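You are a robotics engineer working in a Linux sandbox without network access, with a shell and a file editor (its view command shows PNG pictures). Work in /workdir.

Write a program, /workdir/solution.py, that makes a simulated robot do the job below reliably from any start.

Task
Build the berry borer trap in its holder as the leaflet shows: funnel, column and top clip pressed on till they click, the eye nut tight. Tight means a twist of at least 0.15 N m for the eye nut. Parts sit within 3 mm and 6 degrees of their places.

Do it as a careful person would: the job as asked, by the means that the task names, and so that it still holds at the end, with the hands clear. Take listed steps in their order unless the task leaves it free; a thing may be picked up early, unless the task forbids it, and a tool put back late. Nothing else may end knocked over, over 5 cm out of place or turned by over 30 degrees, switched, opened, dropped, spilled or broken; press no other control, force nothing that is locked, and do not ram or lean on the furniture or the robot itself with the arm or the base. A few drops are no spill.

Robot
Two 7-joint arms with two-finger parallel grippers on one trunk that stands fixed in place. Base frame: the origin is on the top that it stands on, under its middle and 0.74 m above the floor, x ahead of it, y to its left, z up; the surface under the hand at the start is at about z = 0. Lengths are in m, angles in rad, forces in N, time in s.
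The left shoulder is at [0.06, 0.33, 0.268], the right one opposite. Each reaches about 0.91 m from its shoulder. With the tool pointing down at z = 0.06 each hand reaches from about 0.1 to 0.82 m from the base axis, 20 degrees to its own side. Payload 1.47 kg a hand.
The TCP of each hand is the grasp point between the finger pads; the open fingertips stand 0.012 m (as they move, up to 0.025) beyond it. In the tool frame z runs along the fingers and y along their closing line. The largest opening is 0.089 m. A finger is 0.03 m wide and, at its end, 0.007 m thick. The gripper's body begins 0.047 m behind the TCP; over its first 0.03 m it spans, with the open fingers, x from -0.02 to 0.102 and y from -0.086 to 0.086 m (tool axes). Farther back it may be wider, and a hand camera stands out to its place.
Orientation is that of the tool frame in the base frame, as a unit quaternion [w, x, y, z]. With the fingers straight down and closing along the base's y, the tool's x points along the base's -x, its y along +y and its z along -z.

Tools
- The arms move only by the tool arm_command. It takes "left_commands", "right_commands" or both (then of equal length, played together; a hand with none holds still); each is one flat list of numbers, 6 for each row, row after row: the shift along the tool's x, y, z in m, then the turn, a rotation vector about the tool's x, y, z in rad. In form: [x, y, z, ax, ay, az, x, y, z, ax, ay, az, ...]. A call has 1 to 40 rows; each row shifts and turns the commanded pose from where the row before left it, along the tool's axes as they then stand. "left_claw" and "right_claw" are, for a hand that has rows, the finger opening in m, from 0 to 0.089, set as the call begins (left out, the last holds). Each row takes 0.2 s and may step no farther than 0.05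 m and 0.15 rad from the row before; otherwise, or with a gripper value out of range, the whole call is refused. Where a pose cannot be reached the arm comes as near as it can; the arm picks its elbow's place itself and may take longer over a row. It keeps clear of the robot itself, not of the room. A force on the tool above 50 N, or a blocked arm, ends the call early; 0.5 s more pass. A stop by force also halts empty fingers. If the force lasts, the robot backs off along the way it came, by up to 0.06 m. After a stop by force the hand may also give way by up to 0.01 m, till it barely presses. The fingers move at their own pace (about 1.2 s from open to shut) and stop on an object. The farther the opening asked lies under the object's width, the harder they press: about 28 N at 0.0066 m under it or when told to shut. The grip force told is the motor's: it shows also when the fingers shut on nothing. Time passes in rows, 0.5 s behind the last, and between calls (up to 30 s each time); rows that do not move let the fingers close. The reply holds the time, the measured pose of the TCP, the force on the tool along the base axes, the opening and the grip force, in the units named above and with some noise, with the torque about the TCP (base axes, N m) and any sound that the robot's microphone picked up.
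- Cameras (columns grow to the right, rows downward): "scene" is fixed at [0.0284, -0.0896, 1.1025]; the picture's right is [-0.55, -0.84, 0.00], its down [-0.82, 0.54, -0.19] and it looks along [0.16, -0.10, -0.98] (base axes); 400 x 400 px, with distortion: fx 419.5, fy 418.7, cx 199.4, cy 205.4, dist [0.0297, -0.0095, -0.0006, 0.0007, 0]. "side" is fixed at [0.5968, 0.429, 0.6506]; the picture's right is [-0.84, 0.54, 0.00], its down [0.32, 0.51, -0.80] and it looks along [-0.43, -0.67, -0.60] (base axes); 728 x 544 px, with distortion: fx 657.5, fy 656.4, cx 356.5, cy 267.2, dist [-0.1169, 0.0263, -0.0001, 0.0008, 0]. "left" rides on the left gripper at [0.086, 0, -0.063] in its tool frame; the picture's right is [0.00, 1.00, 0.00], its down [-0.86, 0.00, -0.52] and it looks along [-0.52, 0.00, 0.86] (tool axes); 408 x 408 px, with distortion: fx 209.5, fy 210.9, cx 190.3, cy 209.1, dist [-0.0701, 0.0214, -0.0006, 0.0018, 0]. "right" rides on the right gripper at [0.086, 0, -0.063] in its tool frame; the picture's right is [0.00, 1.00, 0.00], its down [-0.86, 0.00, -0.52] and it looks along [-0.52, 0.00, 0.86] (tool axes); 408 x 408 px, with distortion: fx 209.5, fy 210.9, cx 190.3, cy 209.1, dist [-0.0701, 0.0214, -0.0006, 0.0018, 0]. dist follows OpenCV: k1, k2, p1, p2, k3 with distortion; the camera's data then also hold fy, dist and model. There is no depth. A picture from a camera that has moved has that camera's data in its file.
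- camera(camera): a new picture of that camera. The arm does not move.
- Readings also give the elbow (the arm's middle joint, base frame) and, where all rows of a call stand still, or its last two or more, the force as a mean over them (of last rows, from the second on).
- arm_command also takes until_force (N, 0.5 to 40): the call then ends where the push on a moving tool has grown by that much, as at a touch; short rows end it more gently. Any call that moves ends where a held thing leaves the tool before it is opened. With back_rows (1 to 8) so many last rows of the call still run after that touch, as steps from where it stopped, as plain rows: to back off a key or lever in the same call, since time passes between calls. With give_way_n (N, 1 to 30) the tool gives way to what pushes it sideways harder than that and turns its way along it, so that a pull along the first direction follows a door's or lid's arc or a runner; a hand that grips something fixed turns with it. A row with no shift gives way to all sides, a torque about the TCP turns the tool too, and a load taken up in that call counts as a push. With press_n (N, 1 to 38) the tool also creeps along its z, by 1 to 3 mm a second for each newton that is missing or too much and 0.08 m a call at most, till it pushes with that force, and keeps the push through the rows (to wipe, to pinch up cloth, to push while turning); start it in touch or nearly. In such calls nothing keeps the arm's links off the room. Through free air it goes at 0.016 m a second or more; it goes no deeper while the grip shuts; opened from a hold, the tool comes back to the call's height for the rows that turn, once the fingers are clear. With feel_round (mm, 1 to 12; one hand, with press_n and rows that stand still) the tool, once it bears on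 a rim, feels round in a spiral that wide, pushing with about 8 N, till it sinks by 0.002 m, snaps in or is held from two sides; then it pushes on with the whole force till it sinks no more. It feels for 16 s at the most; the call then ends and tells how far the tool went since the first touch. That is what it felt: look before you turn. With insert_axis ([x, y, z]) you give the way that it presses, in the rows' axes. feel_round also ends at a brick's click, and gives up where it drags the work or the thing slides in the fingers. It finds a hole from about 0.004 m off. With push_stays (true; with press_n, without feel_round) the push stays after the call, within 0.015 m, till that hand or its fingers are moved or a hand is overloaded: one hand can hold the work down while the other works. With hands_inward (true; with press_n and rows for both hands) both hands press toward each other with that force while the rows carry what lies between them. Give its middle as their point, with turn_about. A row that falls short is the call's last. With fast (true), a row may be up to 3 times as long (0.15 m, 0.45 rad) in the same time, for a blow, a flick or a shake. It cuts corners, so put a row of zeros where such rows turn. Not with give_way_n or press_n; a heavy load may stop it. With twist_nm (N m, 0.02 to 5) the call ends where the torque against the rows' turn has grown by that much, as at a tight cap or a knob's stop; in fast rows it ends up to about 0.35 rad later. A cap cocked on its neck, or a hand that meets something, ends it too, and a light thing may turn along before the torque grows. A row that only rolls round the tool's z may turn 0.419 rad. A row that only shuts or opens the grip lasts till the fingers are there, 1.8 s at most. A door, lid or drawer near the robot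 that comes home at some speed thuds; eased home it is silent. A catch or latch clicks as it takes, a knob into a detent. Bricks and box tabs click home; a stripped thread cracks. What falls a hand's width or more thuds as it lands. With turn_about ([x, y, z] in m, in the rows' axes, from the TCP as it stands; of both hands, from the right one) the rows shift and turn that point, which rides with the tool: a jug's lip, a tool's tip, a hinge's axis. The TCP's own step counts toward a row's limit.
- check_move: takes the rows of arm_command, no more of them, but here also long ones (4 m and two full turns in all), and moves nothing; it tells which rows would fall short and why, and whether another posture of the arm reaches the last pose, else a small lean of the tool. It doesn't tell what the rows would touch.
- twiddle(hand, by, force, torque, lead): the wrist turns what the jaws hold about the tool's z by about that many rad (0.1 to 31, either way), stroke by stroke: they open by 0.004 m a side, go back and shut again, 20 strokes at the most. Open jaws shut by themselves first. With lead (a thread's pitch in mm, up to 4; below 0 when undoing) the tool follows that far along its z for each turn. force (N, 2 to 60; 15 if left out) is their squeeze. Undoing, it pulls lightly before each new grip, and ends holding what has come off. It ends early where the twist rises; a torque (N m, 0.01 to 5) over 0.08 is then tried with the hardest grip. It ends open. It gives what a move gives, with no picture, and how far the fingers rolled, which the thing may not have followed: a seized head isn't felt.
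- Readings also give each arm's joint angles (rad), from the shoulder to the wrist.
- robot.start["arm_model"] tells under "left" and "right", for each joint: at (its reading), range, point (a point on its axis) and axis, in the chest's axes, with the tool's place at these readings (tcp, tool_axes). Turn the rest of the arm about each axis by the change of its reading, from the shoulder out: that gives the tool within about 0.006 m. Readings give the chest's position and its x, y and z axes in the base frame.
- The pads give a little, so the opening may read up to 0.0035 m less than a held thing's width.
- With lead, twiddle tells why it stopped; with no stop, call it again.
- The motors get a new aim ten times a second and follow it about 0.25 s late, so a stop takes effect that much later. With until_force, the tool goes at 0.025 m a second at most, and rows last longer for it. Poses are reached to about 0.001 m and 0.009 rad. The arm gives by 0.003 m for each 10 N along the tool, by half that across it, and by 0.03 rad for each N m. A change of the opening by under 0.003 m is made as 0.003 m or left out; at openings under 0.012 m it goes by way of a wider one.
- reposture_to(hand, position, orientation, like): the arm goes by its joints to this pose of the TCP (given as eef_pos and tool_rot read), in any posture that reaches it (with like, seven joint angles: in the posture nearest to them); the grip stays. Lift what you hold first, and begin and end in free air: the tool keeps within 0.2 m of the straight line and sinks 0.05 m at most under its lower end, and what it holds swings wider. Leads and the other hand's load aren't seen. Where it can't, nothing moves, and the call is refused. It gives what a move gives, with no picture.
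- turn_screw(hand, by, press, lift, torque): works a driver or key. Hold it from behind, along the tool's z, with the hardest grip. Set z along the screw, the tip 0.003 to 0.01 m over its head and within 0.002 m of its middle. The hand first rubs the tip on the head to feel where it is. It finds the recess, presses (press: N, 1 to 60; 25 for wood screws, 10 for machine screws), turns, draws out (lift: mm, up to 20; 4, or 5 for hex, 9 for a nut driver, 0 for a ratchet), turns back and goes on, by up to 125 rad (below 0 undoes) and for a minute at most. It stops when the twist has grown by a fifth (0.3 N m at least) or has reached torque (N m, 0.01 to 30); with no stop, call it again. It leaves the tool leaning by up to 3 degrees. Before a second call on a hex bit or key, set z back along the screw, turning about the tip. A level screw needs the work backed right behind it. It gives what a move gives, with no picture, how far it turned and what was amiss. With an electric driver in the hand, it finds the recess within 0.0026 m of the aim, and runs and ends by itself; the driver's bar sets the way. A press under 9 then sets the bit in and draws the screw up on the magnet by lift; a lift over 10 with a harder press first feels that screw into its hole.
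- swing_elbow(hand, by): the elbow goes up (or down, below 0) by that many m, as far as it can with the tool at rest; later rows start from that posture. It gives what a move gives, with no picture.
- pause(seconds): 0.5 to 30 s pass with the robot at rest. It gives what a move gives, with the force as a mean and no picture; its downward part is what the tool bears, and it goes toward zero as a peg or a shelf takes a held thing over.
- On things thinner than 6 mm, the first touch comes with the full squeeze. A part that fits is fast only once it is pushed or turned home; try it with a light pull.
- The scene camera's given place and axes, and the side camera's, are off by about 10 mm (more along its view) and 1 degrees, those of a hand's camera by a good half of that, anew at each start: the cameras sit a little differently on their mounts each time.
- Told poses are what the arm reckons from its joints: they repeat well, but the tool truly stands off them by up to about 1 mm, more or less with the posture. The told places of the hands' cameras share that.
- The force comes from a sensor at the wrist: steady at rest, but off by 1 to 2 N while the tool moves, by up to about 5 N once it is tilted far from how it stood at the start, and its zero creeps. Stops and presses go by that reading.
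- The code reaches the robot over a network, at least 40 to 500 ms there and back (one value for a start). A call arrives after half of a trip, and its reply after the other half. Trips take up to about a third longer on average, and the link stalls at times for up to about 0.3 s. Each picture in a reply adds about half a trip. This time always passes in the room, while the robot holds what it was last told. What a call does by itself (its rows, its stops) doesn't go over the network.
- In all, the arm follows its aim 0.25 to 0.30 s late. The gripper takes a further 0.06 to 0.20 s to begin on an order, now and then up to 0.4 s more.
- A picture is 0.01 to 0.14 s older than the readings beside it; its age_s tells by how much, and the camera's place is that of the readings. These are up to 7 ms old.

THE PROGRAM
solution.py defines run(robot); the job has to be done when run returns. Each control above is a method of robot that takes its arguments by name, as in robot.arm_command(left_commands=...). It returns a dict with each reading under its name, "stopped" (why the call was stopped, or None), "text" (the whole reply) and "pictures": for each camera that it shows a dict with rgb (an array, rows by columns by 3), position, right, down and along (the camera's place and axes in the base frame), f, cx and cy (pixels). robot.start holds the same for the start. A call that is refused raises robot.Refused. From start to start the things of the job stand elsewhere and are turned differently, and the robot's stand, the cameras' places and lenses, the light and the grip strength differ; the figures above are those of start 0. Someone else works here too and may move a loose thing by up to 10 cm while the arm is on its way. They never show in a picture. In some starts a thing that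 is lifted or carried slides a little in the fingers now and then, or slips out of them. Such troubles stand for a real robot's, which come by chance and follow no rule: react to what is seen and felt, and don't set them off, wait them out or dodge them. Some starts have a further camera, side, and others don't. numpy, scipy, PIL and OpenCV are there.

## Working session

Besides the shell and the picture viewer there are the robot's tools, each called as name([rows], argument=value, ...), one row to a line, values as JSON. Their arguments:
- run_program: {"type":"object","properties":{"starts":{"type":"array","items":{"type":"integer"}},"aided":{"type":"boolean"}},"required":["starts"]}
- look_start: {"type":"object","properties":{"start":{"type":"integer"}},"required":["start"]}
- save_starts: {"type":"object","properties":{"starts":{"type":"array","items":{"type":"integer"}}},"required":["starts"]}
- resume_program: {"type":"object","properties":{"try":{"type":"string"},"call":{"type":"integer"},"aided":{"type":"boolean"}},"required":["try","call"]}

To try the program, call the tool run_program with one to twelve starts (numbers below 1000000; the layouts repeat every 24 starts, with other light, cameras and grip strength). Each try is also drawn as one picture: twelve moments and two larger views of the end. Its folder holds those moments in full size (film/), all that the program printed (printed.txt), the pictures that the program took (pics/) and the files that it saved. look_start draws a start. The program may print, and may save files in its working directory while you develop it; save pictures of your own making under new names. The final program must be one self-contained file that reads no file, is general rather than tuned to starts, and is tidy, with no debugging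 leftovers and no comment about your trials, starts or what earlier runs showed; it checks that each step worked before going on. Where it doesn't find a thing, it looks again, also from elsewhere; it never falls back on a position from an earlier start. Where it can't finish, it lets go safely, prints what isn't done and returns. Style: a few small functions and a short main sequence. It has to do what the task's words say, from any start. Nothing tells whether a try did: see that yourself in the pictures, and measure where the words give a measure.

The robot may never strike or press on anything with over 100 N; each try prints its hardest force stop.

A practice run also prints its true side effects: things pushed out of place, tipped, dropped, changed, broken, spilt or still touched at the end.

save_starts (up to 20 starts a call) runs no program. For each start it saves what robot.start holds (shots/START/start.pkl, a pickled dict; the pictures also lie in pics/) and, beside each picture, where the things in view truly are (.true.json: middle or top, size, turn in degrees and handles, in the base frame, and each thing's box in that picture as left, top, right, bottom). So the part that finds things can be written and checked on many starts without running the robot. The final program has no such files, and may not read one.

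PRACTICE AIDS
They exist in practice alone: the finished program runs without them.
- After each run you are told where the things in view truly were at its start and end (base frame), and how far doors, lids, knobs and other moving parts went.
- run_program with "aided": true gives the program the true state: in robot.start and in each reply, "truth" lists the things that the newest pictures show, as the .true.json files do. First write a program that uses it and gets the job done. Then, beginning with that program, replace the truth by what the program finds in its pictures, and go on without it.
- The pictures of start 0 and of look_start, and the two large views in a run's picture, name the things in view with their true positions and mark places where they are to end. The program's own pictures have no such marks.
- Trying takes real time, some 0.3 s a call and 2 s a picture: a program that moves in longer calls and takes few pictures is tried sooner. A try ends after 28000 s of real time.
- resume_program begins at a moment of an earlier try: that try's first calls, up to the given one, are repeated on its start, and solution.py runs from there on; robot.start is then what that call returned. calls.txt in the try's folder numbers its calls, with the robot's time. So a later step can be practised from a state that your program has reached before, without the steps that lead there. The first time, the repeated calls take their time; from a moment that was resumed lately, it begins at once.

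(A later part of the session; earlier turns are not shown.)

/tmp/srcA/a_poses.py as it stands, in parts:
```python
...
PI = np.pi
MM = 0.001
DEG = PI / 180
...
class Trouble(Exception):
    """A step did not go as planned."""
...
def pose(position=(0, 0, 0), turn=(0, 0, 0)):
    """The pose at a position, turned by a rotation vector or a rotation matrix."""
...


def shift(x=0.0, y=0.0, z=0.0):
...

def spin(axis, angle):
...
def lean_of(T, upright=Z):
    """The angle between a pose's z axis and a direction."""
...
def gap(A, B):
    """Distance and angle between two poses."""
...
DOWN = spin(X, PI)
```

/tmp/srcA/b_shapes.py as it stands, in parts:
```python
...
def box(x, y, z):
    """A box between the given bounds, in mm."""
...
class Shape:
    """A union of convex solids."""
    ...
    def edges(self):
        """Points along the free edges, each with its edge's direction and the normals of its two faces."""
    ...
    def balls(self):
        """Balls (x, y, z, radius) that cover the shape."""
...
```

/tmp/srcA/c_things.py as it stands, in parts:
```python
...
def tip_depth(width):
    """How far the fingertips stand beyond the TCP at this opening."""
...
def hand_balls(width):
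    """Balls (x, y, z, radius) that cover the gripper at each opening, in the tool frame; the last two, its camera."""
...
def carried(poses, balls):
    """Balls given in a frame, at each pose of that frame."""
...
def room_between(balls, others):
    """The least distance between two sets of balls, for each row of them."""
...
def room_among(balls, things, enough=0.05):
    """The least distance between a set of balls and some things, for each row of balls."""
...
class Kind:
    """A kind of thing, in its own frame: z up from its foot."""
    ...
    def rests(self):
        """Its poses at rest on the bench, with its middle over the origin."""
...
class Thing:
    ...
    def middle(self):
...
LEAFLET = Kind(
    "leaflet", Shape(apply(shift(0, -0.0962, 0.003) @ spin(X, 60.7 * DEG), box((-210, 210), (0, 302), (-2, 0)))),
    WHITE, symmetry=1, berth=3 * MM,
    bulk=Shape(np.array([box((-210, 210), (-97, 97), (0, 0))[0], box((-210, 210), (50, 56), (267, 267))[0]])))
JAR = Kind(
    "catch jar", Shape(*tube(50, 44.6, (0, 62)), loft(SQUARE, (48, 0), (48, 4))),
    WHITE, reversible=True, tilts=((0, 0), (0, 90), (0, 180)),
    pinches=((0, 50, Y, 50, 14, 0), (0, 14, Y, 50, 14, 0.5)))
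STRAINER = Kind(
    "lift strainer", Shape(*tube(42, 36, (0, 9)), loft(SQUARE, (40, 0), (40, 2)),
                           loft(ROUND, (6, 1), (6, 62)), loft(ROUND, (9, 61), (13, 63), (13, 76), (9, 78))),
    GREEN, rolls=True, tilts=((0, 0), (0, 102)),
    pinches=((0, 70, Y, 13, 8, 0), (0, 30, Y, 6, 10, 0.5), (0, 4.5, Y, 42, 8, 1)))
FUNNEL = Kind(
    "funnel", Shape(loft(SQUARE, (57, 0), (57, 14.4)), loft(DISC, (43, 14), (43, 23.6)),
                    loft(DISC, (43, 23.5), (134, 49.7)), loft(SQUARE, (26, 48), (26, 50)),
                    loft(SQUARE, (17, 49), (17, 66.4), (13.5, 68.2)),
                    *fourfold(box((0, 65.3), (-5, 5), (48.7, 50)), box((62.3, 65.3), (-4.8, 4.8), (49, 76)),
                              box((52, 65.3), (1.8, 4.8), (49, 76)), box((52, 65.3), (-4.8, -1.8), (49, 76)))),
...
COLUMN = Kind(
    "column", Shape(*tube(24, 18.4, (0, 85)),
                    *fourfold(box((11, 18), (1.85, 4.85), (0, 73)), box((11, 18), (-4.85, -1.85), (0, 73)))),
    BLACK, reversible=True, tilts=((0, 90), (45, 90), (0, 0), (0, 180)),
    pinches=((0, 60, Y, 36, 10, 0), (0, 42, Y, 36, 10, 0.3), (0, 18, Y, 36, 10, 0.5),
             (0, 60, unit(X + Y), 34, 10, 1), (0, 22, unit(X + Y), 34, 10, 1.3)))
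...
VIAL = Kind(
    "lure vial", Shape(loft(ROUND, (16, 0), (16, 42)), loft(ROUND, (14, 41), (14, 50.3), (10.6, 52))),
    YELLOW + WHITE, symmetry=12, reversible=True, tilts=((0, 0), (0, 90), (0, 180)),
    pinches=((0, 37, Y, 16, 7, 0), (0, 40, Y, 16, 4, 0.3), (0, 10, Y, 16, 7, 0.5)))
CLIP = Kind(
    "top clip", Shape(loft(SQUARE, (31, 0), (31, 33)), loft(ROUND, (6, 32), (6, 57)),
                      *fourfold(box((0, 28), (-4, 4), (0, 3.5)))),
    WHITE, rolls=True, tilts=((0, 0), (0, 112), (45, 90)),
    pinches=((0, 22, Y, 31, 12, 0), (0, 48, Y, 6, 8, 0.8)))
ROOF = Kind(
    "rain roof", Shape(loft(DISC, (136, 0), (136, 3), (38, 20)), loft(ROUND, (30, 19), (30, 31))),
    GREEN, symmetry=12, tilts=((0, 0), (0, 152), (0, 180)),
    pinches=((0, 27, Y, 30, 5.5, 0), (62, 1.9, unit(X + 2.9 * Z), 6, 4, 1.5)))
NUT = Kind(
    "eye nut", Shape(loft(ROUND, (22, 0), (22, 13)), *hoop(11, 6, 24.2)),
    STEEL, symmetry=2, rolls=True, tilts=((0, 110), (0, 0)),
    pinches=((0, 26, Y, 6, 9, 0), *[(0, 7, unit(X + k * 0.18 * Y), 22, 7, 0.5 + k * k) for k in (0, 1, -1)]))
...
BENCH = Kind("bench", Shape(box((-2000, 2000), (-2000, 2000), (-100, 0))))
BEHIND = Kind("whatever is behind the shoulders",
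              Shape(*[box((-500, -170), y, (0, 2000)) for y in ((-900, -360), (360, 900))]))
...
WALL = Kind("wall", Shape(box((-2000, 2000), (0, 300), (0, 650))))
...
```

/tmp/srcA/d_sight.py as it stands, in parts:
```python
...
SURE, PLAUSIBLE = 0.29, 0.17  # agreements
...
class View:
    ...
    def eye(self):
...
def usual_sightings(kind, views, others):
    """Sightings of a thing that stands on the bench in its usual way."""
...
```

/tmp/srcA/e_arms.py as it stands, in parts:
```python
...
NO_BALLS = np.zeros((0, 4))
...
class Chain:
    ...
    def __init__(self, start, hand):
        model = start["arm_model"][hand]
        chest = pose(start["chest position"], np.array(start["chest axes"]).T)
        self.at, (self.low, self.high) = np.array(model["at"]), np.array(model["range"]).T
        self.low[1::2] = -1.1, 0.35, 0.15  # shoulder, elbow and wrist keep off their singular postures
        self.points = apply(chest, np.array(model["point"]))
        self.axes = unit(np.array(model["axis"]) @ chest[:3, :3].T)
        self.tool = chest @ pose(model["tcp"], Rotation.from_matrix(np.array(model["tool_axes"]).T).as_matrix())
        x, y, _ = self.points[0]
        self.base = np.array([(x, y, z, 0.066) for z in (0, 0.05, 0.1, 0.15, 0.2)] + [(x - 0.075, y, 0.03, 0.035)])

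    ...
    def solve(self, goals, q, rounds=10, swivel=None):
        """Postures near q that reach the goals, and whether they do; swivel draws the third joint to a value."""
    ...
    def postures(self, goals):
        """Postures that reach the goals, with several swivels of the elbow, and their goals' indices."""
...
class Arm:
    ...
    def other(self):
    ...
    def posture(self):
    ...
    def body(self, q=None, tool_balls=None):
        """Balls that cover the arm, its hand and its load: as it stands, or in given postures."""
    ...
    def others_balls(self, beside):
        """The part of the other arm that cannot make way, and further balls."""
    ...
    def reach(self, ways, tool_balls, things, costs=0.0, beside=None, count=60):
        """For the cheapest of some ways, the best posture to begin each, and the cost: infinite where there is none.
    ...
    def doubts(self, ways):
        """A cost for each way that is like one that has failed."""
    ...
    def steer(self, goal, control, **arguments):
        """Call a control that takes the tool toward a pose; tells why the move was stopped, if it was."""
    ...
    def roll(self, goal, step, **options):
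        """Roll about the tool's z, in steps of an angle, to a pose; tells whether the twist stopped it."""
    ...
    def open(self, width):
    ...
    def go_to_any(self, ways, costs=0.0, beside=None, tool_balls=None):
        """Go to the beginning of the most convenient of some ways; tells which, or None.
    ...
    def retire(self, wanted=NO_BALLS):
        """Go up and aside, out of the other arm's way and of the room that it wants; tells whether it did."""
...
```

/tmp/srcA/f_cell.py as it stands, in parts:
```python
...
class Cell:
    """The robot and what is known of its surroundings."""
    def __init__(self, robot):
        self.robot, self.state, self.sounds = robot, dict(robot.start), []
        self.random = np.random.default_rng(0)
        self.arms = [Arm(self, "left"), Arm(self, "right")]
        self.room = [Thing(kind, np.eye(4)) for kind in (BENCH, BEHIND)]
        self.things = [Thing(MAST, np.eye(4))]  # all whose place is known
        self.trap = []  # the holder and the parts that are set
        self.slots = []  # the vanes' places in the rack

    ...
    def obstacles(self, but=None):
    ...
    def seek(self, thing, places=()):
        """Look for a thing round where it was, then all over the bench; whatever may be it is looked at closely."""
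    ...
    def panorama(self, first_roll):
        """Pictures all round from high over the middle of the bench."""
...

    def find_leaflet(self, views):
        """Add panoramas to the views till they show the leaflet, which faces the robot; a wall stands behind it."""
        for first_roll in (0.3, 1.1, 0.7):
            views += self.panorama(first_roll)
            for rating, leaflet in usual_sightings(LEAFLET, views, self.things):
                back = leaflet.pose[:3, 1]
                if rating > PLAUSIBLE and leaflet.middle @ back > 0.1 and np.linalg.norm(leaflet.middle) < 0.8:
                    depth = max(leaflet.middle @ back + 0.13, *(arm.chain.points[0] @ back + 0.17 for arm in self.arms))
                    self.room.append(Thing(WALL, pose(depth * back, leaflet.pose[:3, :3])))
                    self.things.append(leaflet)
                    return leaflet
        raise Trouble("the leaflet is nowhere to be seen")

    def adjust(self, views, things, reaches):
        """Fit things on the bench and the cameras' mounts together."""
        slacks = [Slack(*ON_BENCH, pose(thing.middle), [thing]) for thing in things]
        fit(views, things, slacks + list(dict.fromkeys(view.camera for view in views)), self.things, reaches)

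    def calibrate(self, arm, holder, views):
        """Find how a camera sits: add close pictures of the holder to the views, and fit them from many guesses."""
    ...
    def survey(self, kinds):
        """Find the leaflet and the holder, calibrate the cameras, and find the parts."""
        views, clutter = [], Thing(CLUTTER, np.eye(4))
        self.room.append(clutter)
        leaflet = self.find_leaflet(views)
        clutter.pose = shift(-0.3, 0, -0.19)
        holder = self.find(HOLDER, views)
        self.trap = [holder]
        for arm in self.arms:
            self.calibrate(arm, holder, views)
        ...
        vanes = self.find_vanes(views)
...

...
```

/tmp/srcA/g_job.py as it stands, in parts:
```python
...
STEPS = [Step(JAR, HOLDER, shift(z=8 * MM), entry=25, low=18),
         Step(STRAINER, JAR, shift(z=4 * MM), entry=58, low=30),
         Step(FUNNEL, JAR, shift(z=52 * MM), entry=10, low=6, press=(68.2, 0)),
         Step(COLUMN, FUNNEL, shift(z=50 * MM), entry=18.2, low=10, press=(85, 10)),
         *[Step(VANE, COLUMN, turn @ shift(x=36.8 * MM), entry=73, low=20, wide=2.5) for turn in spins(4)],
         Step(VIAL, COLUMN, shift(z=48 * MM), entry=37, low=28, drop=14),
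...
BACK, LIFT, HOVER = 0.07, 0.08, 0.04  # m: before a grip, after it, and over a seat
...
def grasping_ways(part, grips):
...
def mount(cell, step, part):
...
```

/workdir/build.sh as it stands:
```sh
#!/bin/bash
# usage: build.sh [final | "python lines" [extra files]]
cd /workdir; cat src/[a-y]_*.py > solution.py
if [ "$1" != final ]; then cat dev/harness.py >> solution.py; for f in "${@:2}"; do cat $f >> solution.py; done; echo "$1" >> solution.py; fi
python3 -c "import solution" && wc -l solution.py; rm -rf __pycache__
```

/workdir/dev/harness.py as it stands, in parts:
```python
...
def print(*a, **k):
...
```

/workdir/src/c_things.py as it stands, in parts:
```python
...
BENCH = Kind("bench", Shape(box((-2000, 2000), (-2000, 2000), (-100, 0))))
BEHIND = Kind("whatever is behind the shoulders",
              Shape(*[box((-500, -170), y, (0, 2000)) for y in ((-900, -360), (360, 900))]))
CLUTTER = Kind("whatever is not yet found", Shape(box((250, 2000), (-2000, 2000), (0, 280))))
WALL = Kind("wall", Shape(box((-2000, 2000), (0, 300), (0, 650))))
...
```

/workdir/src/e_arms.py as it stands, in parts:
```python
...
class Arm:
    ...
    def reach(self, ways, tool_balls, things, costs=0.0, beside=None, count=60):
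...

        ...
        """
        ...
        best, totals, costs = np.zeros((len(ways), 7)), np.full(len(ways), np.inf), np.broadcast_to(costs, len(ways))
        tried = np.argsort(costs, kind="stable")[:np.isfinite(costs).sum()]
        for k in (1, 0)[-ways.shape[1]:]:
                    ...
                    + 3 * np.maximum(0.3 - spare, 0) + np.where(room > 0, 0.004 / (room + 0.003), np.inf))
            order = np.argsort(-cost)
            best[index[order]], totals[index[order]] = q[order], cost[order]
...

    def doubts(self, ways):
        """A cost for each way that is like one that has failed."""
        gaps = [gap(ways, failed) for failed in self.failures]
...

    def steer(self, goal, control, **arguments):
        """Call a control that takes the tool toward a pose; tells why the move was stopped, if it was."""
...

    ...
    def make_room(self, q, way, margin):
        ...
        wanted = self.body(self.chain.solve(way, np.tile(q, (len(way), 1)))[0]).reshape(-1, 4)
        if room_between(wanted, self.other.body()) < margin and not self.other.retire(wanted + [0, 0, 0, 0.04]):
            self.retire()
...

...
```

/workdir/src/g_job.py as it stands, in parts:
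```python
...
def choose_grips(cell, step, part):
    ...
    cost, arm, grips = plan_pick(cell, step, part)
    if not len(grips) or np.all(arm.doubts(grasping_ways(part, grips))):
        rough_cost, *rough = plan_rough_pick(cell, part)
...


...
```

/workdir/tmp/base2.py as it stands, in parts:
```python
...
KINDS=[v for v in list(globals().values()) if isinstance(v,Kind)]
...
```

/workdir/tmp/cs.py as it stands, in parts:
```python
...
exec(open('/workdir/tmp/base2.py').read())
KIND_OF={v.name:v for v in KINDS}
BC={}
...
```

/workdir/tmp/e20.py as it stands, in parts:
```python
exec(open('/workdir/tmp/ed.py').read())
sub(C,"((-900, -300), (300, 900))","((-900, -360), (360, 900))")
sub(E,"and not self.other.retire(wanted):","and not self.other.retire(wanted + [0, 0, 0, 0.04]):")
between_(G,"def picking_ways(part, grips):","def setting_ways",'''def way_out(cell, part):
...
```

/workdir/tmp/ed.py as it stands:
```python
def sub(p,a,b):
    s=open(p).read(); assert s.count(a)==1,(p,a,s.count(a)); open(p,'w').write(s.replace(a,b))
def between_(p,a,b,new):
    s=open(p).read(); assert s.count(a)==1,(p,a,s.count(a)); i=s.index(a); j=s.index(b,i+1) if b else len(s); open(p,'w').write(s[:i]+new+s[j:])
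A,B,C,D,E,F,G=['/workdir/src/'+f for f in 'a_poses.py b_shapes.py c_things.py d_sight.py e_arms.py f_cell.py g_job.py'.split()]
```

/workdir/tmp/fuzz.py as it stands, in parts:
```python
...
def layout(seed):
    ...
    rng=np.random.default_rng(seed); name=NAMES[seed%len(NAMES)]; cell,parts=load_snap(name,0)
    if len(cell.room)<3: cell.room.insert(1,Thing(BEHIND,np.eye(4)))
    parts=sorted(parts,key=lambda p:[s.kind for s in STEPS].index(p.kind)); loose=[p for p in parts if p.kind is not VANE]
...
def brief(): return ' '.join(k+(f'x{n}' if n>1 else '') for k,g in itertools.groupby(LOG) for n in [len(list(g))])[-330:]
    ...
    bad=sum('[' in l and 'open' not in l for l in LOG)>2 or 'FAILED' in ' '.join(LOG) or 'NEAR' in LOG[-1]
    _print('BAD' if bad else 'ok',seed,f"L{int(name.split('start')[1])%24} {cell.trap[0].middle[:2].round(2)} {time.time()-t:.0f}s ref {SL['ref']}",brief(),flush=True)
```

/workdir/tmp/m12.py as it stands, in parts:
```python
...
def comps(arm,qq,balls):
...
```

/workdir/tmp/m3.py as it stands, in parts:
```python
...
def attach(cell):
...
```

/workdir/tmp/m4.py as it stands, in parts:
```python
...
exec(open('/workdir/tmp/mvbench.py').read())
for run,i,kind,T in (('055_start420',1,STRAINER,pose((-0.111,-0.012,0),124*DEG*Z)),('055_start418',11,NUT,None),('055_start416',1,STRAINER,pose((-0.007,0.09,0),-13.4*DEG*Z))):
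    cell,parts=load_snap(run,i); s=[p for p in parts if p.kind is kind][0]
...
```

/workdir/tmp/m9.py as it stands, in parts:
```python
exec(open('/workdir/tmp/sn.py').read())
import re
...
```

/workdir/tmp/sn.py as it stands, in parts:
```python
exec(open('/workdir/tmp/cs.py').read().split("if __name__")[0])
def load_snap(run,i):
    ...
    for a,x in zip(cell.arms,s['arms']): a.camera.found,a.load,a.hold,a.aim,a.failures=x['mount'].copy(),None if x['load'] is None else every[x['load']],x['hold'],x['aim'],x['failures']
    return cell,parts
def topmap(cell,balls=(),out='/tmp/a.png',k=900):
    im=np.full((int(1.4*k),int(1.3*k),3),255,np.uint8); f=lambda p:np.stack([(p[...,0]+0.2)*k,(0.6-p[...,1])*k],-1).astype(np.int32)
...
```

```bash
cd /workdir && export OMP_NUM_THREADS=1 OPENBLAS_NUM_THREADS=1; python3 - <<'EOF'
exec(open('/workdir/tmp/ed.py').read())
sub(E,"and not self.other.retire(wanted + [0, 0, 0, 0.04]):","and not self.other.retire(wanted):")
between_(E,"        tried = np.argsort(costs, kind=","            order = np.argsort(-cost)",'''        tried, others = np.argsort(costs, kind="stable")[:np.isfinite(costs).sum()], self.others_balls(beside)
        for k in (1, 0)[-ways.shape[1]:]:
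            hands = carried(ways[tried[:25 * count], k], balls[tried[:25 * count]])
            tried = tried[:25 * count][(room_among(hands, things, MM) > 0) & (room_between(hands, others) > 0)]
        tried = tried[:count]
        if len(tried):
            index, q = self.chain.postures(ways[tried, 0])
            index, further, room, spare, apart = tried[index], q, np.inf, 0.3, 0.05
            for poses in np.moveaxis(ways[index], 1, 0) if len(q) else ():
                before, (further, good) = further, self.chain.solve(poses, further, 8)
                good &= np.abs(further - before).max(1) < 1
                room = np.minimum(room, np.where(good, self.room(further, balls[index], things, beside), -1))
                spare = np.minimum(spare, self.chain.spare(further))
                apart = np.minimum(apart, room_between(self.body(further, NO_BALLS), others))
            cost = (0.4 * np.abs(q[:, 2]) + 0.1 * np.abs(q[:, 4]) + 0.03 * np.abs(q - self.posture).sum(1)
                    + 3 * (0.3 - spare) + 25 * (0.05 - apart) + np.where(room > 0, 0.004 / (room + 0.003), np.inf))
''')
EOF
python3 tmp/fuzz.py "[102,12,113,6]"; cat /tmp/f1.txt /tmp/f2.txt | wc -l; cat /tmp/f1.txt /tmp/f2.txt | grep -v ^ok | cut -c1-250
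```

```text
BAD 102 L6 [ 0.28 -0.08] 54s ref 1 0: R slipx2 1: R 2: R 3: R 4: R 5: L 6: L 7: [short]x4 R down [vane was moved into open] R L 8: L 9: L 10: R 11: R L
ok 12 L12 [ 0.32 -0.18] 65s ref 0 0: R 1: L 2: R 3: R 4: R 5: R 6: R 7: R 8: R 9: R 10: R 11: R L
ok 113 L17 [ 0.33 -0.15] 43s ref 0 0: R 1: L slip 2: L 3: R 4: R 5: L 6: L 7: R 8: R 9: R 10: R 11: R L
ok 6 L6 [ 0.3  -0.09] 37s ref 0 0: R slipx2 1: L 2: L 3: L 4: R 5: R 6: R 7: [short] R 8: L 9: L 10: R 11: R L
45
BAD 204 L12 [ 0.35 -0.22] 52s ref 11 0: R 1: R 2: R 3: R L 4: R 5: R 6: R 7: R 8: R 9: L 10: [short]x9 R 11: R L
BAD 211 L19 [ 0.29 -0.16] 35s ref 2 0: R slip 1: R slipx2 2: [short]x3 L 3: R L 4: R 5: R 6: R 7: R 8: R 9: R 10: R 11: R L
BAD 216 L0 [ 0.29 -0.13] 34s ref 0 0: R 1: R 2: R 3: R 4: R 5: R 6: R 7: R 8: L 9: R 10: [short]x4 L 11: R L
BAD 218 L2 [ 0.33 -0.27] 64s ref 2 get at part] L [no hand can get at part] L [no hand can get at part] L [no hand can get at part] L [no hand can get at part] L [no hand can get at part] L [no hand can get at part] L [no hand can get at part] L [no 
BAD 220 L4 [ 0.32 -0.22] 74s ref 3 R down 0: L 1: R 2: [short]x3 R 3: R 4: R 5: R 6: R 7: R 8: R 9: R 10: R 11: R L
BAD 222 L6 [ 0.26 -0.13] 84s ref 8 0: L 1: R slipx2 2: R 3: R 4: R 5: R 6: L 7: [short]x5 L down [vane was moved into open] R L 8: L 9: R 10: R 11: R L
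BAD 299 L11 [ 0.36 -0.16] 29s ref 33 0: L slipx3 1: L 2: [short] L 3: L 4: R 5: R 6: R 7: R 8: R 9: [short]x2 R 10: R 11: L R
BAD 306 L18 [ 0.24 -0.09] 40s ref 3 0: L slip 1: R slip 2: R 3: R 4: R 5: R 6: L 7: L 8: L 9: R 10: [short]x9 R 11: L R
BAD 310 L22 [ 0.27 -0.15] 35s ref 1 0: L slip 1: R slip 2: R 3: R L 4: R 5: R 6: L 7: [short]x2 R 8: [short] R 9: R 10: R 11: L R
BAD 311 L23 [ 0.29 -0.11] 97s ref 7 0: R slipx2 1: L slip 2: L 3: R [no hand can get at part] R 4: R 5: R 6: L 7: [short]x2 R 8: L 9: L 10: L 11: L R
```

```bash
cd /workdir && export OMP_NUM_THREADS=1 OPENBLAS_NUM_THREADS=1; kill -- -$(cat /tmp/bash_jobs.1000/2ee4c112959f/pid); grep "^BAD 218" /tmp/f1.txt | tail -c 30; (python3 tmp/m12.py 204 10 3; python3 tmp/m12.py 306 10 3;  python3 tmp/m12.py 222 7 4) > /tmp/o1.txt & (python3 tmp/m12.py 218 3 6;  python3 tmp/m12.py 311 3 6; python3 tmp/fuzz.py "[218]") >/tmp/o2.txt; wait; cat /tmp/o1.txt /tmp/o2.txt
```

```text
nd can get at part] FAILED 11
055_start420 0.025
left pick 27 ['L'] [ 1.   1.1  0.6  0.8 -0.5  1.4 -1. ] {'vane': 31, 'fixed': 40}
left pick 0 ['[short]'] [ 1.   1.1  0.6  0.8 -0.5  1.4 -0.5] {'vane': 31, 'fixed': 40}
left pick 0 ['[short]'] [ 1.   1.1  0.6  0.8 -0.5  1.4  0.1] {'fixed': 40}
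left pick 0 ['[short]'] [ 1.   1.1  0.6  0.8 -0.5  1.4  0.6] {'vane': 34, 'funnel': 35, 'fixed': 40}
042_start162 0.025
    travel right 1 45 None ref 2 [ 1.6  0.2 -0.   2.2  0.   0.8 -1.7] {'fixed': 26, 'elbow': 20}
right pick 57 ['R'] [ 1.5  0.1 -0.   2.3  0.4  0.7 -1.5] {'camera': 41}
    travel right 4 45 None ref 0 [ 0.7 -0.6 -0.   2.3  0.3  1.5 -1.6] {'whatev': 29, 'top cl': 31}
right present 7 ['R'] [ 1.7 -0.5 -0.6  2.1 -0.2  1.7 -2.7] {'rain r': -22, 'top cl': 31}
    travel left 9 45 None ref 0 [ 1.5 -0.9  0.   2.6 -0.7  0.9 -2.1] {}
left present>watch>look_at 76 ['R'] [ 1.5 -0.9  0.   2.6 -0.7  0.9 -2.1] {}
left present>watch>look_at 542 ['R'] [ 0.3 -0.  -0.   2.6  1.5  1.6 -2.6] {'rain r': 42}
035_start150 0.025
right pick 8 ['L'] [-0.9 -0.5 -0.   2.8  0.4  1.2  0.5] {'vane': 32}
right present 1 ['R'] [ 1.4 -0.8  0.   2.6 -0.5  1.4 -1.4] {'vane': -7, 'column': 22}
left present>watch>look_at 542 ['R'] [ 0.4  0.2 -0.   2.6  1.5  1.6 -2.8] {'funnel': 40}
left present>watch>look_at 433 ['R'] [ 0.5  0.4 -0.   1.8  0.9  1.8 -1. ] {}
042_start170 0.04
right pick 6 ['L'] [-0.3  0.1  0.   2.4 -0.6  0.9  2.3] {'column': 35}
right present 2 ['R'] [ 0.8 -0.1  0.   2.3 -0.6  1.8 -0.6] {'funnel': 29, 'column': -12}
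    travel left 3 45 None ref 0 [ 1.5  0.1  0.   2.5 -2.3  1.1  1.3] {'camera': 17}
left present>watch>look_at 525 ['R'] [ 0.4  0.5 -0.   2.   1.5  1.4 -1. ] {'leafle': 21}
    travel left 3 45 None ref 0 [ 1.5  0.1  0.   2.5 -2.3  1.1 -2. ] {'camera': 21}
left present>watch>look_at 58 ['R'] [0.2 0.7 0.5 2.8 2.6 1.8 2.7] {'bench': 12, 'top cl': 21, 'eye nu': 20}
right press_home>bring_a_hand 1 ['R'] [ 1.  -0.9 -0.6  2.6 -0.4  1.4 -0.9] {'whatev': 44, 'column': 28}
035_start143 0.04
right pick 31 ['L'] [-0.7  0.   0.   2.4 -0.1  1.  -0.2] {'column': 39}
right present None ['R'] [-0.7 -0.1 -0.   2.4 -0.1  1.  -0.2] {'column': -12}
right present>hand_over 5313 ['R'] [ 0.1 -0.4 -0.   2.4  0.6  1.   1.5] {'column': -12}
left present>hand_over 1 ['R'] [ 0.5  0.3 -0.   2.   1.5  1.2  2.5] {'column': 34}
left present 0 ['L'] [1.1 0.1 0.  1.9 0.  1.2 1.3] {'funnel': 29, 'column': -12}
right present>watch>look_at 324 ['L'] [ 0.  -0.4 -0.   2.6  0.7  1.4  0.9] {'column': 44}
    travel right 6 45 None ref 0 [ 2.  -0.3  0.   2.9 -1.   1.5 -2.3] {'camera': 5, 'funnel': 38}
right present>watch>look_at 253 ['L'] [-0.4 -0.3 -0.   2.8  1.   1.5  2.3] {'funnel': 40}
BAD 218 L2 [ 0.33 -0.27] 36s ref 0 get at part] L [no hand can get at part] L [no hand can get at part] L [no hand can get at part] L [no hand can get at part] L [no hand can get at part] L [no hand can get at part] L [no hand can get at part] L [no hand can get at part] L [no hand can get at part] L [no hand can get at part] L [no hand can get at part] FAILED 11
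```

```bash
cd /workdir && export OMP_NUM_THREADS=1 OPENBLAS_NUM_THREADS=1; cat > tmp/m13.py <<'EOF'
import sys; sys.argv=['x']
exec(open('/workdir/tmp/fuzz.py').read())
cell,parts,name=layout(218); cell.things=cell.things[:2]
def best(arm,z,width,rolls):
    G=np.array([shift(x,y,z)@spin(Z,a)@DOWN@shift(z=-tip_depth(width)) for a in np.arange(8)*PI/4])
    ways=np.stack([shift(z=HOVER if rolls else 0.025)@G]+[G@spin(Z,a) for a in (np.linspace(0,PI+.3,5) if rolls else [0])],1)
    q,t=arm.reach(ways,hand_balls(width),cell.obstacles())
    if not np.isfinite(t.min()): return -1
    qq=arm.chain.solve(ways[t.argmin()],np.tile(q[t.argmin()],(ways.shape[1],1)),30)[0]
    return min(99,int(1000*room_between(arm.body(qq),arm.others_balls(None)).min()))
for name,z,w,r in (('screw',0.253,0.04,1),('clip',0.218,0.01,0),('funnel',0.128,0,0)):
    _print(name)
    for y in (-0.15,-0.19,-0.23,-0.25,-0.27,-0.3,-0.33):
        row=[]
        for x in (0.22,0.25,0.28,0.31,0.34,0.37,0.4): row.append('%3d/%3d'%tuple(best(a,z,w,r) for a in cell.arms))
        _print(y,'  '.join(row))
EOF
python3 tmp/m13.py
```

```text
screw
-0.15  42/ -1   58/ 99   77/ 99   99/ 99   99/ 99   99/ 99   99/ 99
-0.19  14/ -1   33/ -1   55/ -1   79/ 99   99/ 99   99/ 99   99/ 99
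-0.23  23/ -1   15/ -1   39/ -1   65/ -1   91/ 99   99/ 99   -1/ 99
-0.25  23/ -1    9/ -1   34/ -1   60/ -1   88/ -1   -1/ 99   -1/ 99
-0.27  17/ -1   45/ -1   31/ -1   58/ -1   -1/ -1   -1/ 99   -1/ 99
-0.3  10/ -1   -1/ -1   -1/ -1   -1/ -1   -1/ -1   -1/ 99   -1/ 99
-0.33  -1/ -1   -1/ -1   -1/ -1   -1/ -1   -1/ -1   -1/ 99   -1/ 99
clip
-0.15  56/ 99   82/ 99   99/ 99   99/ 99   99/ 99   99/ 99   99/ 99
-0.19  49/ -1   69/ -1   98/ 99   99/ 99   99/ 99   99/ 99   99/ 99
-0.23  32/ -1   56/ -1   82/ -1   99/ 99   99/ 99   99/ 99   99/ 99
-0.25  20/ -1   46/ -1   73/ -1   99/ 99   99/ 99   99/ 99   99/ 99
-0.27  10/ -1   38/ -1   66/ -1   99/ 99   99/ 99   99/ 99   -1/ 99
-0.3   8/ -1   38/ -1   59/ -1   -1/ 99   -1/ 99   -1/ 99   -1/ 99
-0.33  -1/ -1   -1/ -1   -1/ -1   -1/ 99   -1/ 99   -1/ 99   -1/ 99
funnel
-0.15  52/ 99   79/ 99   99/ 99   99/ 99   99/ 99   99/ 99   99/ 99
-0.19  44/ -1   65/ 99   93/ 99   99/ 99   99/ 99   99/ 99   99/ 99
-0.23  24/ -1   49/ -1   76/ 99   99/ 99   99/ 99   99/ 99   99/ 99
-0.25  13/ -1   40/ -1   67/ 99   97/ 99   99/ 99   99/ 99   99/ 99
-0.27   5/ -1   34/ -1   61/ -1   92/ 99   99/ 99   99/ 99   99/ 99
-0.3  -1/ -1   29/ -1   54/ -1   84/ 99   99/ 99   99/ 99   -1/ 99
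-0.33  -1/ -1   26/ -1   52/ -1   72/ 99   -1/ 99   -1/ 99   -1/ 99
```

```bash
cd /workdir && export OMP_NUM_THREADS=1 OPENBLAS_NUM_THREADS=1; python3 - <<'EOF'
exec(open('/workdir/tmp/ed.py').read())
between_(C,'BEHIND = Kind(','CLUTTER =','''BEHIND = Kind("whatever is behind a shoulder", Shape(box((-500, -170), (-270, 270), (0, 2000))))
''')
sub(F,"self.room = [Thing(kind, np.eye(4)) for kind in (BENCH, BEHIND)]","self.room = [Thing(BENCH, np.eye(4)), Thing(BEHIND, shift(y=0.63)), Thing(BEHIND, shift(y=-0.63))]")
between_(F,'''    def find_leaflet(self, views):''','''    def adjust(''','''    def find_leaflet(self, views):
        """Add panoramas to the views till they show the leaflet, which faces the robot."""
        for first_roll in (0.3, 1.1, 0.7):
            views += self.panorama(first_roll)
            for rating, leaflet in usual_sightings(LEAFLET, views, self.things):
                facing = leaflet.middle @ leaflet.pose[:3, 1] > 0.1
                if rating > PLAUSIBLE and facing and np.linalg.norm(leaflet.middle) < 0.8:
                    self.things.append(leaflet)
                    return leaflet
        raise Trouble("the leaflet is nowhere to be seen")

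    def place_wall(self, leaflet):
        """A wall stands behind the leaflet; its posts can be behind a shoulder only on the side where it passes."""
        back = leaflet.pose[:3, 1]
        depth = max(leaflet.middle @ back + 0.13, *(arm.chain.points[0] @ back + 0.17 for arm in self.arms))
        self.room = [thing for thing in self.room if thing.kind is not BEHIND or thing.middle @ back > 0]
        self.room.append(Thing(WALL, pose(depth * back, leaflet.pose[:3, :3])))

''')
sub(F,'''        leaflet = self.find_leaflet(views)
''','''        leaflet = self.find_leaflet(views)
        self.place_wall(leaflet)
''')
between_(E,'''        """A cost for each way that is like one that has failed."""''','''    def steer(''','''        """A cost for each way that is like one that has failed; a smaller one if only the tool's roll differs."""
        costs = np.zeros(len(ways))
        for failed in self.failures:
            distance, angle = gap(ways, failed)
            costs += (((distance < 0.02) & (lean_of(ways, failed[:3, 2]) < 0.3)) * np.where(angle < 0.3, 2, 0.5)).max(1)
        return costs

''')
sub(G,"    if not len(grips) or np.all(arm.doubts(grasping_ways(part, grips))):","    if arm.doubts(grasping_ways(part, grips)).min(initial=np.inf) >= 1:")
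sub('/workdir/tmp/cs.py',"KIND_OF={v.name:v for v in KINDS}","KIND_OF={v.name:v for v in KINDS}; KIND_OF['whatever is behind the shoulders']=BEHIND")
sub('/workdir/tmp/sn.py',"    return cell,parts\n","    if hasattr(cell,'place_wall'): cell.room=Cell(cell.robot).room; cell.place_wall(next(t for t in cell.things if t.kind is LEAFLET))\n    return cell,parts\n")
for f in ('mvbench','fuzz'): 
    s=open(f'/workdir/tmp/{f}.py').read(); open(f'/workdir/tmp/{f}.py','w').write(''.join(l for l in s.splitlines(True) if 'len(cell.room)<3' not in l))
EOF
python3 tmp/m13.py | head -16
```

```text
screw
-0.15  42/ -1   58/ 99   77/ 99   99/ 99   99/ 99   99/ 99   99/ 99
-0.19  14/ -1   33/ -1   55/ 99   79/ 99   99/ 99   99/ 99   99/ 99
-0.23  23/ -1   15/ -1   39/ -1   65/ 99   91/ 99   99/ 99   -1/ 99
-0.25  23/ -1    9/ -1   34/ -1   60/ 99   88/ 99   -1/ 99   -1/ 99
-0.27  17/ -1   45/ -1   31/ -1   58/ 99   -1/ 99   -1/ 99   -1/ 99
-0.3  10/ -1   -1/ -1   -1/ -1   -1/ -1   -1/ 99   -1/ 99   -1/ 99
-0.33  -1/ -1   -1/ -1   -1/ -1   -1/ -1   -1/ 99   -1/ 99   -1/ 99
clip
-0.15  56/ 99   82/ 99   99/ 99   99/ 99   99/ 99   99/ 99   99/ 99
-0.19  49/ 99   69/ 99   98/ 99   99/ 99   99/ 99   99/ 99   99/ 99
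-0.23  32/ -1   56/ 99   82/ 99   99/ 99   99/ 99   99/ 99   99/ 99
-0.25  20/ -1   46/ 99   73/ 99   99/ 99   99/ 99   99/ 99   99/ 99
-0.27  10/ -1   38/ -1   66/ 99   99/ 99   99/ 99   99/ 99   -1/ 99
-0.3   8/ -1   38/ -1   59/ 99   -1/ 99   -1/ 99   -1/ 99   -1/ 99
-0.33  -1/ -1   -1/ -1   -1/ 99   -1/ 99   -1/ 99   -1/ 99   -1/ 99
```

```bash
cd /workdir && export OMP_NUM_THREADS=1 OPENBLAS_NUM_THREADS=1; cat > tmp/m14.py <<'EOF'
import sys; sys.argv=['x','218','0','0']
exec(open('/workdir/tmp/m12.py').read())
cell.things=cell.things[:2]; arm=cell.arms[1]
for x,y in ((0.26,-0.24),(0.28,-0.25)):
  for z in (0.253,0.293):
    G=np.array([shift(x,y,z)@spin(Z,a)@DOWN@shift(z=-tip_depth(0.006)) for a in np.arange(6)*PI/3])
    idx,q=arm.chain.postures(G)
    for i,qq in zip(idx,q):
        if abs(qq[2])<0.1: _print(x,z,i,qq.round(2),comps(arm,qq[None],hand_balls(0.04)))
EOF
python3 tmp/m14.py
```

```text
042_start170 0.04
0.26 0.253 0 [ 0.42 -0.94 -0.    2.61 -0.    1.47  0.42] {}
0.26 0.253 1 [ 0.42 -0.94 -0.    2.61 -0.    1.47 -0.62] {}
0.26 0.253 2 [ 0.42 -0.94 -0.    2.61 -0.    1.47 -1.67] {}
0.26 0.253 3 [ 0.42 -0.94 -0.    2.61 -0.    1.47 -2.72] {}
0.26 0.253 4 [ 0.42 -0.94 -0.    2.61 -0.    1.47  2.52] {}
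0.26 0.253 5 [ 0.42 -0.94 -0.    2.61 -0.    1.47  1.47] {}
0.26 0.293 0 [ 0.42 -0.91 -0.    2.49 -0.    1.57  0.42] {}
0.26 0.293 1 [ 0.42 -0.91 -0.    2.49 -0.    1.57 -0.62] {}
0.26 0.293 2 [ 0.42 -0.91 -0.    2.49 -0.    1.57 -1.67] {}
0.26 0.293 3 [ 0.42 -0.91 -0.    2.49 -0.    1.57 -2.72] {}
0.26 0.293 4 [ 0.42 -0.91 -0.    2.49 -0.    1.57  2.52] {}
0.26 0.293 5 [ 0.42 -0.91 -0.    2.49 -0.    1.57  1.47] {}
0.28 0.253 0 [ 0.35 -0.88 -0.    2.59 -0.    1.43  0.35] {}
0.28 0.253 1 [ 0.35 -0.88 -0.    2.59 -0.    1.43 -0.7 ] {}
0.28 0.253 2 [ 0.35 -0.88 -0.    2.59 -0.    1.43 -1.75] {}
0.28 0.253 3 [ 0.35 -0.88 -0.    2.59 -0.    1.43 -2.79] {}
0.28 0.253 4 [ 0.35 -0.88 -0.    2.59 -0.    1.43  2.44] {}
0.28 0.253 5 [ 0.35 -0.88 -0.    2.59 -0.    1.43  1.4 ] {}
0.28 0.293 0 [ 0.35 -0.86 -0.    2.46 -0.    1.53  0.35] {}
0.28 0.293 1 [ 0.35 -0.86 -0.    2.46 -0.    1.53 -0.7 ] {}
0.28 0.293 2 [ 0.35 -0.86 -0.    2.46 -0.    1.53 -1.75] {}
0.28 0.293 3 [ 0.35 -0.86 -0.    2.46 -0.    1.53 -2.79] {}
0.28 0.293 4 [ 0.35 -0.86 -0.    2.46 -0.    1.53  2.44] {}
0.28 0.293 5 [ 0.35 -0.86 -0.    2.46 -0.    1.53  1.4 ] {}
```

```bash
cd /workdir && cat > dev/roll1.py <<'EOF'
def _run(robot):
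    cell = Cell(robot); L, R = cell.arms
    cell.survey([FUNNEL, ROOF, JAR, COLUMN, CLIP, STRAINER, VIAL, NUT])
    for arm, x, y in ((R, 0.26, -0.24), (R, 0.24, -0.28), (R, 0.33, -0.15), (L, 0.26, -0.24), (L, 0.3, -0.1)):
        G = np.array([shift(x, y, 0.27) @ spin(Z, a) @ DOWN for a in np.arange(12) * PI / 6])
        idx, q = arm.chain.postures(G); k = (np.abs(q[:, 6] - 1.5) + 5 * np.abs(q[:, 2])).argmin()
        if arm.go_to_any(G[idx[k], None, None]) is None: continue
        start, q = arm.aim, arm.posture[None]
        for a in np.linspace(0, PI, 5): q = arm.chain.solve((start @ spin(Z, a))[None], q, 8)[0]
        print(arm.hand, x, y, arm.posture.round(2), 'model', q[0].round(2))
        for _ in range(2):
            arm.roll(start @ spin(Z, PI), 0.1); print('   ', arm.posture.round(2), gap(arm.tool, start @ spin(Z, PI)))
            arm.roll(start, -0.4)
EOF
./build.sh "" dev/roll1.py
```

```text
2002 solution.py
```

run_program(starts=[0])

```text
start 0: the program crashed; ended at 100 s after 46 calls; force stops 0; side effects: none; picture: runs/057_start0/film.png
truly, at the start (base frame, m): catch jar middle [0.076, -0.177, 0.031], turned -82.0 degrees; lift strainer middle [0.363, -0.137, 0.039], turned -136.0 degrees; trap vane middle [0.261, -0.43, 0.04], turned -92.0 degrees; trap vane middle [0.297, -0.431, 0.04], turned -92.0 degrees; trap vane middle [0.333, -0.432, 0.04], turned -92.0 degrees; trap vane middle [0.369, -0.434, 0.04], turned -92.0 degrees; lure vial middle [0.215, -0.116, 0.026], turned -127.0 degrees; rain roof middle [0.27, -0.628, 0.016], turned 155.0 degrees; trap funnel middle [0.296, 0.083, 0.038], turned 99.0 degrees; slotted column middle [0.392, -0.321, 0.018], turned 104.0 degrees; top clip middle [0.189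, -0.304, 0.029], turned -143.0 degrees; eye nut middle [0.247, -0.065, 0.008], turned 54.0 degrees; leaflet middle [0.579, -0.318, 0.133], turned -103.0 degrees
truly, at the end (base frame, m): catch jar middle [0.076, -0.177, 0.031], turned -82.0 degrees; lift strainer middle [0.363, -0.137, 0.039], turned -136.0 degrees; trap vane middle [0.261, -0.43, 0.04], turned -92.0 degrees; trap vane middle [0.297, -0.431, 0.04], turned -92.0 degrees; trap vane middle [0.333, -0.432, 0.04], turned -92.0 degrees; trap vane middle [0.369, -0.434, 0.04], turned -92.0 degrees; lure vial middle [0.215, -0.116, 0.026], turned -127.0 degrees; rain roof middle [0.27, -0.628, 0.016], turned 155.0 degrees; trap funnel middle [0.296, 0.083, 0.038], turned 99.0 degrees; slotted column middle [0.392, -0.321, 0.018], turned 104.0 degrees; top clip middle [0.189, -0.304, 0.029], turned -143.0 degrees; eye nut middle [0.247, -0.065, 0.008], turned 54.0 degrees; leaflet middle [0.579, -0.318, 0.133], turned -103.0 degrees
right 0.26 -0.24 [ 0.43 -0.95 -0.    2.64 -0.    1.44  1.48] model [-0.51 -1.19  0.55  2.6   0.51  1.66  3.95]
    [-0.87 -1.42  0.65  2.56  0.68  1.88  3.06] (np.float64(0.00041689327171347815), np.float64(0.615337891118588))
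    [-0.88 -1.43  0.65  2.56  0.68  1.89  3.06] (np.float64(0.0008401190391844384), np.float64(0.609043053429509))
Traceback (most recent call last):
  File "solution.py", line 1982, in run
    try: _run(tap)
         ~~~~^^^^^
  File "solution.py", line 1994, in _run
    idx, q = arm.chain.postures(G); k = (np.abs(q[:, 6] - 1.5) + 5 * np.abs(q[:, 2])).argmin()
                                        ~~~~~~~~~~~~~~~~~~~~~~~~~~~~~~~~~~~~~~~~~~~~~~~~~~~~^^
ValueError: attempt to get argmin of an empty sequence
```

```bash
cd /workdir && export OMP_NUM_THREADS=1 OPENBLAS_NUM_THREADS=1; sed -i 's/self.low\[1::2\] = -1.1, 0.35/self.low[1::2] = -1.35, 0.35/' src/e_arms.py; ./build.sh final; python3 tmp/m13.py | head -16
```

```text
1839 solution.py
screw
-0.15  42/ 99   58/ 99   77/ 99   99/ 99   99/ 99   99/ 99   99/ 99
-0.19  14/ 99   33/ 99   55/ 99   79/ 99   99/ 99   99/ 99   99/ 99
-0.23  23/ -1   15/ 99   39/ 99   65/ 99   91/ 99   99/ 99   -1/ 99
-0.25  23/ -1    9/ 99   34/ 99   60/ 99   88/ 99   -1/ 99   -1/ 99
-0.27  17/ -1   45/ -1   31/ 99   58/ 99   -1/ 99   -1/ 99   -1/ 99
-0.3  10/ -1   -1/ -1   -1/ 99   -1/ 99   -1/ 99   -1/ 99   -1/ 99
-0.33  -1/ -1   -1/ -1   -1/ 99   -1/ 99   -1/ 99   -1/ 99   -1/ 99
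clip
-0.15  56/ 99   82/ 99   99/ 99   99/ 99   99/ 99   99/ 99   99/ 99
-0.19  49/ 99   69/ 99   98/ 99   99/ 99   99/ 99   99/ 99   99/ 99
-0.23  32/ 99   56/ 99   82/ 99   99/ 99   99/ 99   99/ 99   99/ 99
-0.25  20/ 99   46/ 99   73/ 99   99/ 99   99/ 99   99/ 99   99/ 99
-0.27  10/ 99   38/ 99   66/ 99   99/ 99   99/ 99   99/ 99   -1/ 99
-0.3   8/ 99   38/ 99   59/ 99   -1/ 99   -1/ 99   -1/ 99   -1/ 99
-0.33  -1/ 99   -1/ 99   -1/ 99   -1/ 99   -1/ 99   -1/ 99   -1/ 99
```

```bash
cd /workdir && export OMP_NUM_THREADS=1 OPENBLAS_NUM_THREADS=1; cat > tmp/m15.py <<'EOF'
# parts all round the mast's foot
import sys; A=sys.argv[1:]; sys.argv=['x']
exec(open('/workdir/tmp/fuzz.py').read())
def persist(cell, part, work, seats=()):
    for _ in range(4):
        try:
            if part not in cell.things: cell.seek(part)
            return work()
        except Trouble as trouble: print(trouble)
    raise Trouble('x')
def mast_case(seed):
    global CELL
    rng=np.random.default_rng(seed); i=[1,11,8,9,3,0][seed%6]
    cell,parts=load_snap(['055_start420','055_start416'][seed//6%2],i); part=next(p for p in parts if p.kind is STEPS[i].kind)
    pts=np.insert(part.kind.shape.edges[0],3,0,1)
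    while True:
        a=rng.uniform(1.3,2*PI-1.3); r=rng.uniform(0.06,0.14); part.pose=pose((r*np.cos(a),r*np.sin(a),0),rng.uniform(0,7)*Z)@part.kind.rests[0]
        if seed==0: part.pose=pose((-0.111,-0.012,0),124*DEG*Z)
        if room_among(carried(part.pose,pts),cell.obstacles(part)[1:])>-0.002: break
    attach(cell); CELL=cell; SL.update(ref=0,limit=0.03); return cell,STEPS[i],part
for seed in eval(A[0]):
    cell,step,part=mast_case(seed); t=time.time(); info=f'{seed} {part.name} {part.middle[:2].round(2)}'
    try: mount(cell,step,part)
    except Trouble as e: LOG.append('FAILED')
    _print(info,f'{time.time()-t:.0f}s',brief().replace(part.name+' ',''),flush=True)
EOF
(timeout 570 python3 tmp/m15.py "range(0,14)" > /tmp/o1.txt 2>&1 &  timeout 570 python3 tmp/m15.py "range(14,30)" > /tmp/o2.txt 2>&1; wait); cat /tmp/o1.txt /tmp/o2.txt
```

```text
0 lift strainer [-0.11 -0.01] 105s [could not be picked]x4 FAILED
1 eye nut [-0.14 -0.01] 89s [could not be picked]x2 R [there is no way to put down] down [could not be passed to other hand] FAILED
2 lure vial [-0.05  0.06] 158s [could not be picked]x4 FAILED
3 top clip [-0.    0.08] 9s R
4 column [ 0.01 -0.1 ] 6s L R
5 catch jar [-0.05 -0.11] 5s R
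6 lift strainer [-0.09 -0.01] 13s R L
7 eye nut [-0.12 -0.06] 19s R down [was moved into open] R
8 lure vial [-0.11  0.08] 34s R down [was moved into open] R L
9 top clip [-0.02 -0.08] 5s R
10 column [-0.03  0.1 ] 16s L R
11 catch jar [-0.02  0.1 ] 70s [could not be picked]x4 FAILED
12 lift strainer [-0.08  0.11] 8s L
13 eye nut [-0.03 -0.13] 13s R L
14 lure vial [-0.03 -0.08] 1s R
15 top clip [-0.1  -0.08] 7s R
16 column [-0.09 -0.02] 69s [could not be picked] R [there is no way to put down]
17 catch jar [-0.11  0.03] 99s [could not be picked]x4 FAILED
18 lift strainer [-0.11  0.04] 144s [could not be picked]x4 FAILED
19 eye nut [-0.13  0.04] 76s R [there is no way to put down]x2 L
20 lure vial [-0.07  0.07] 143s [could not be picked]x4 FAILED
21 top clip [-0.06 -0.09] 5s R
22 column [-0.08 -0.05] 12s R down [was moved into open] R
23 catch jar [-0.08 -0.07] 3s R
```

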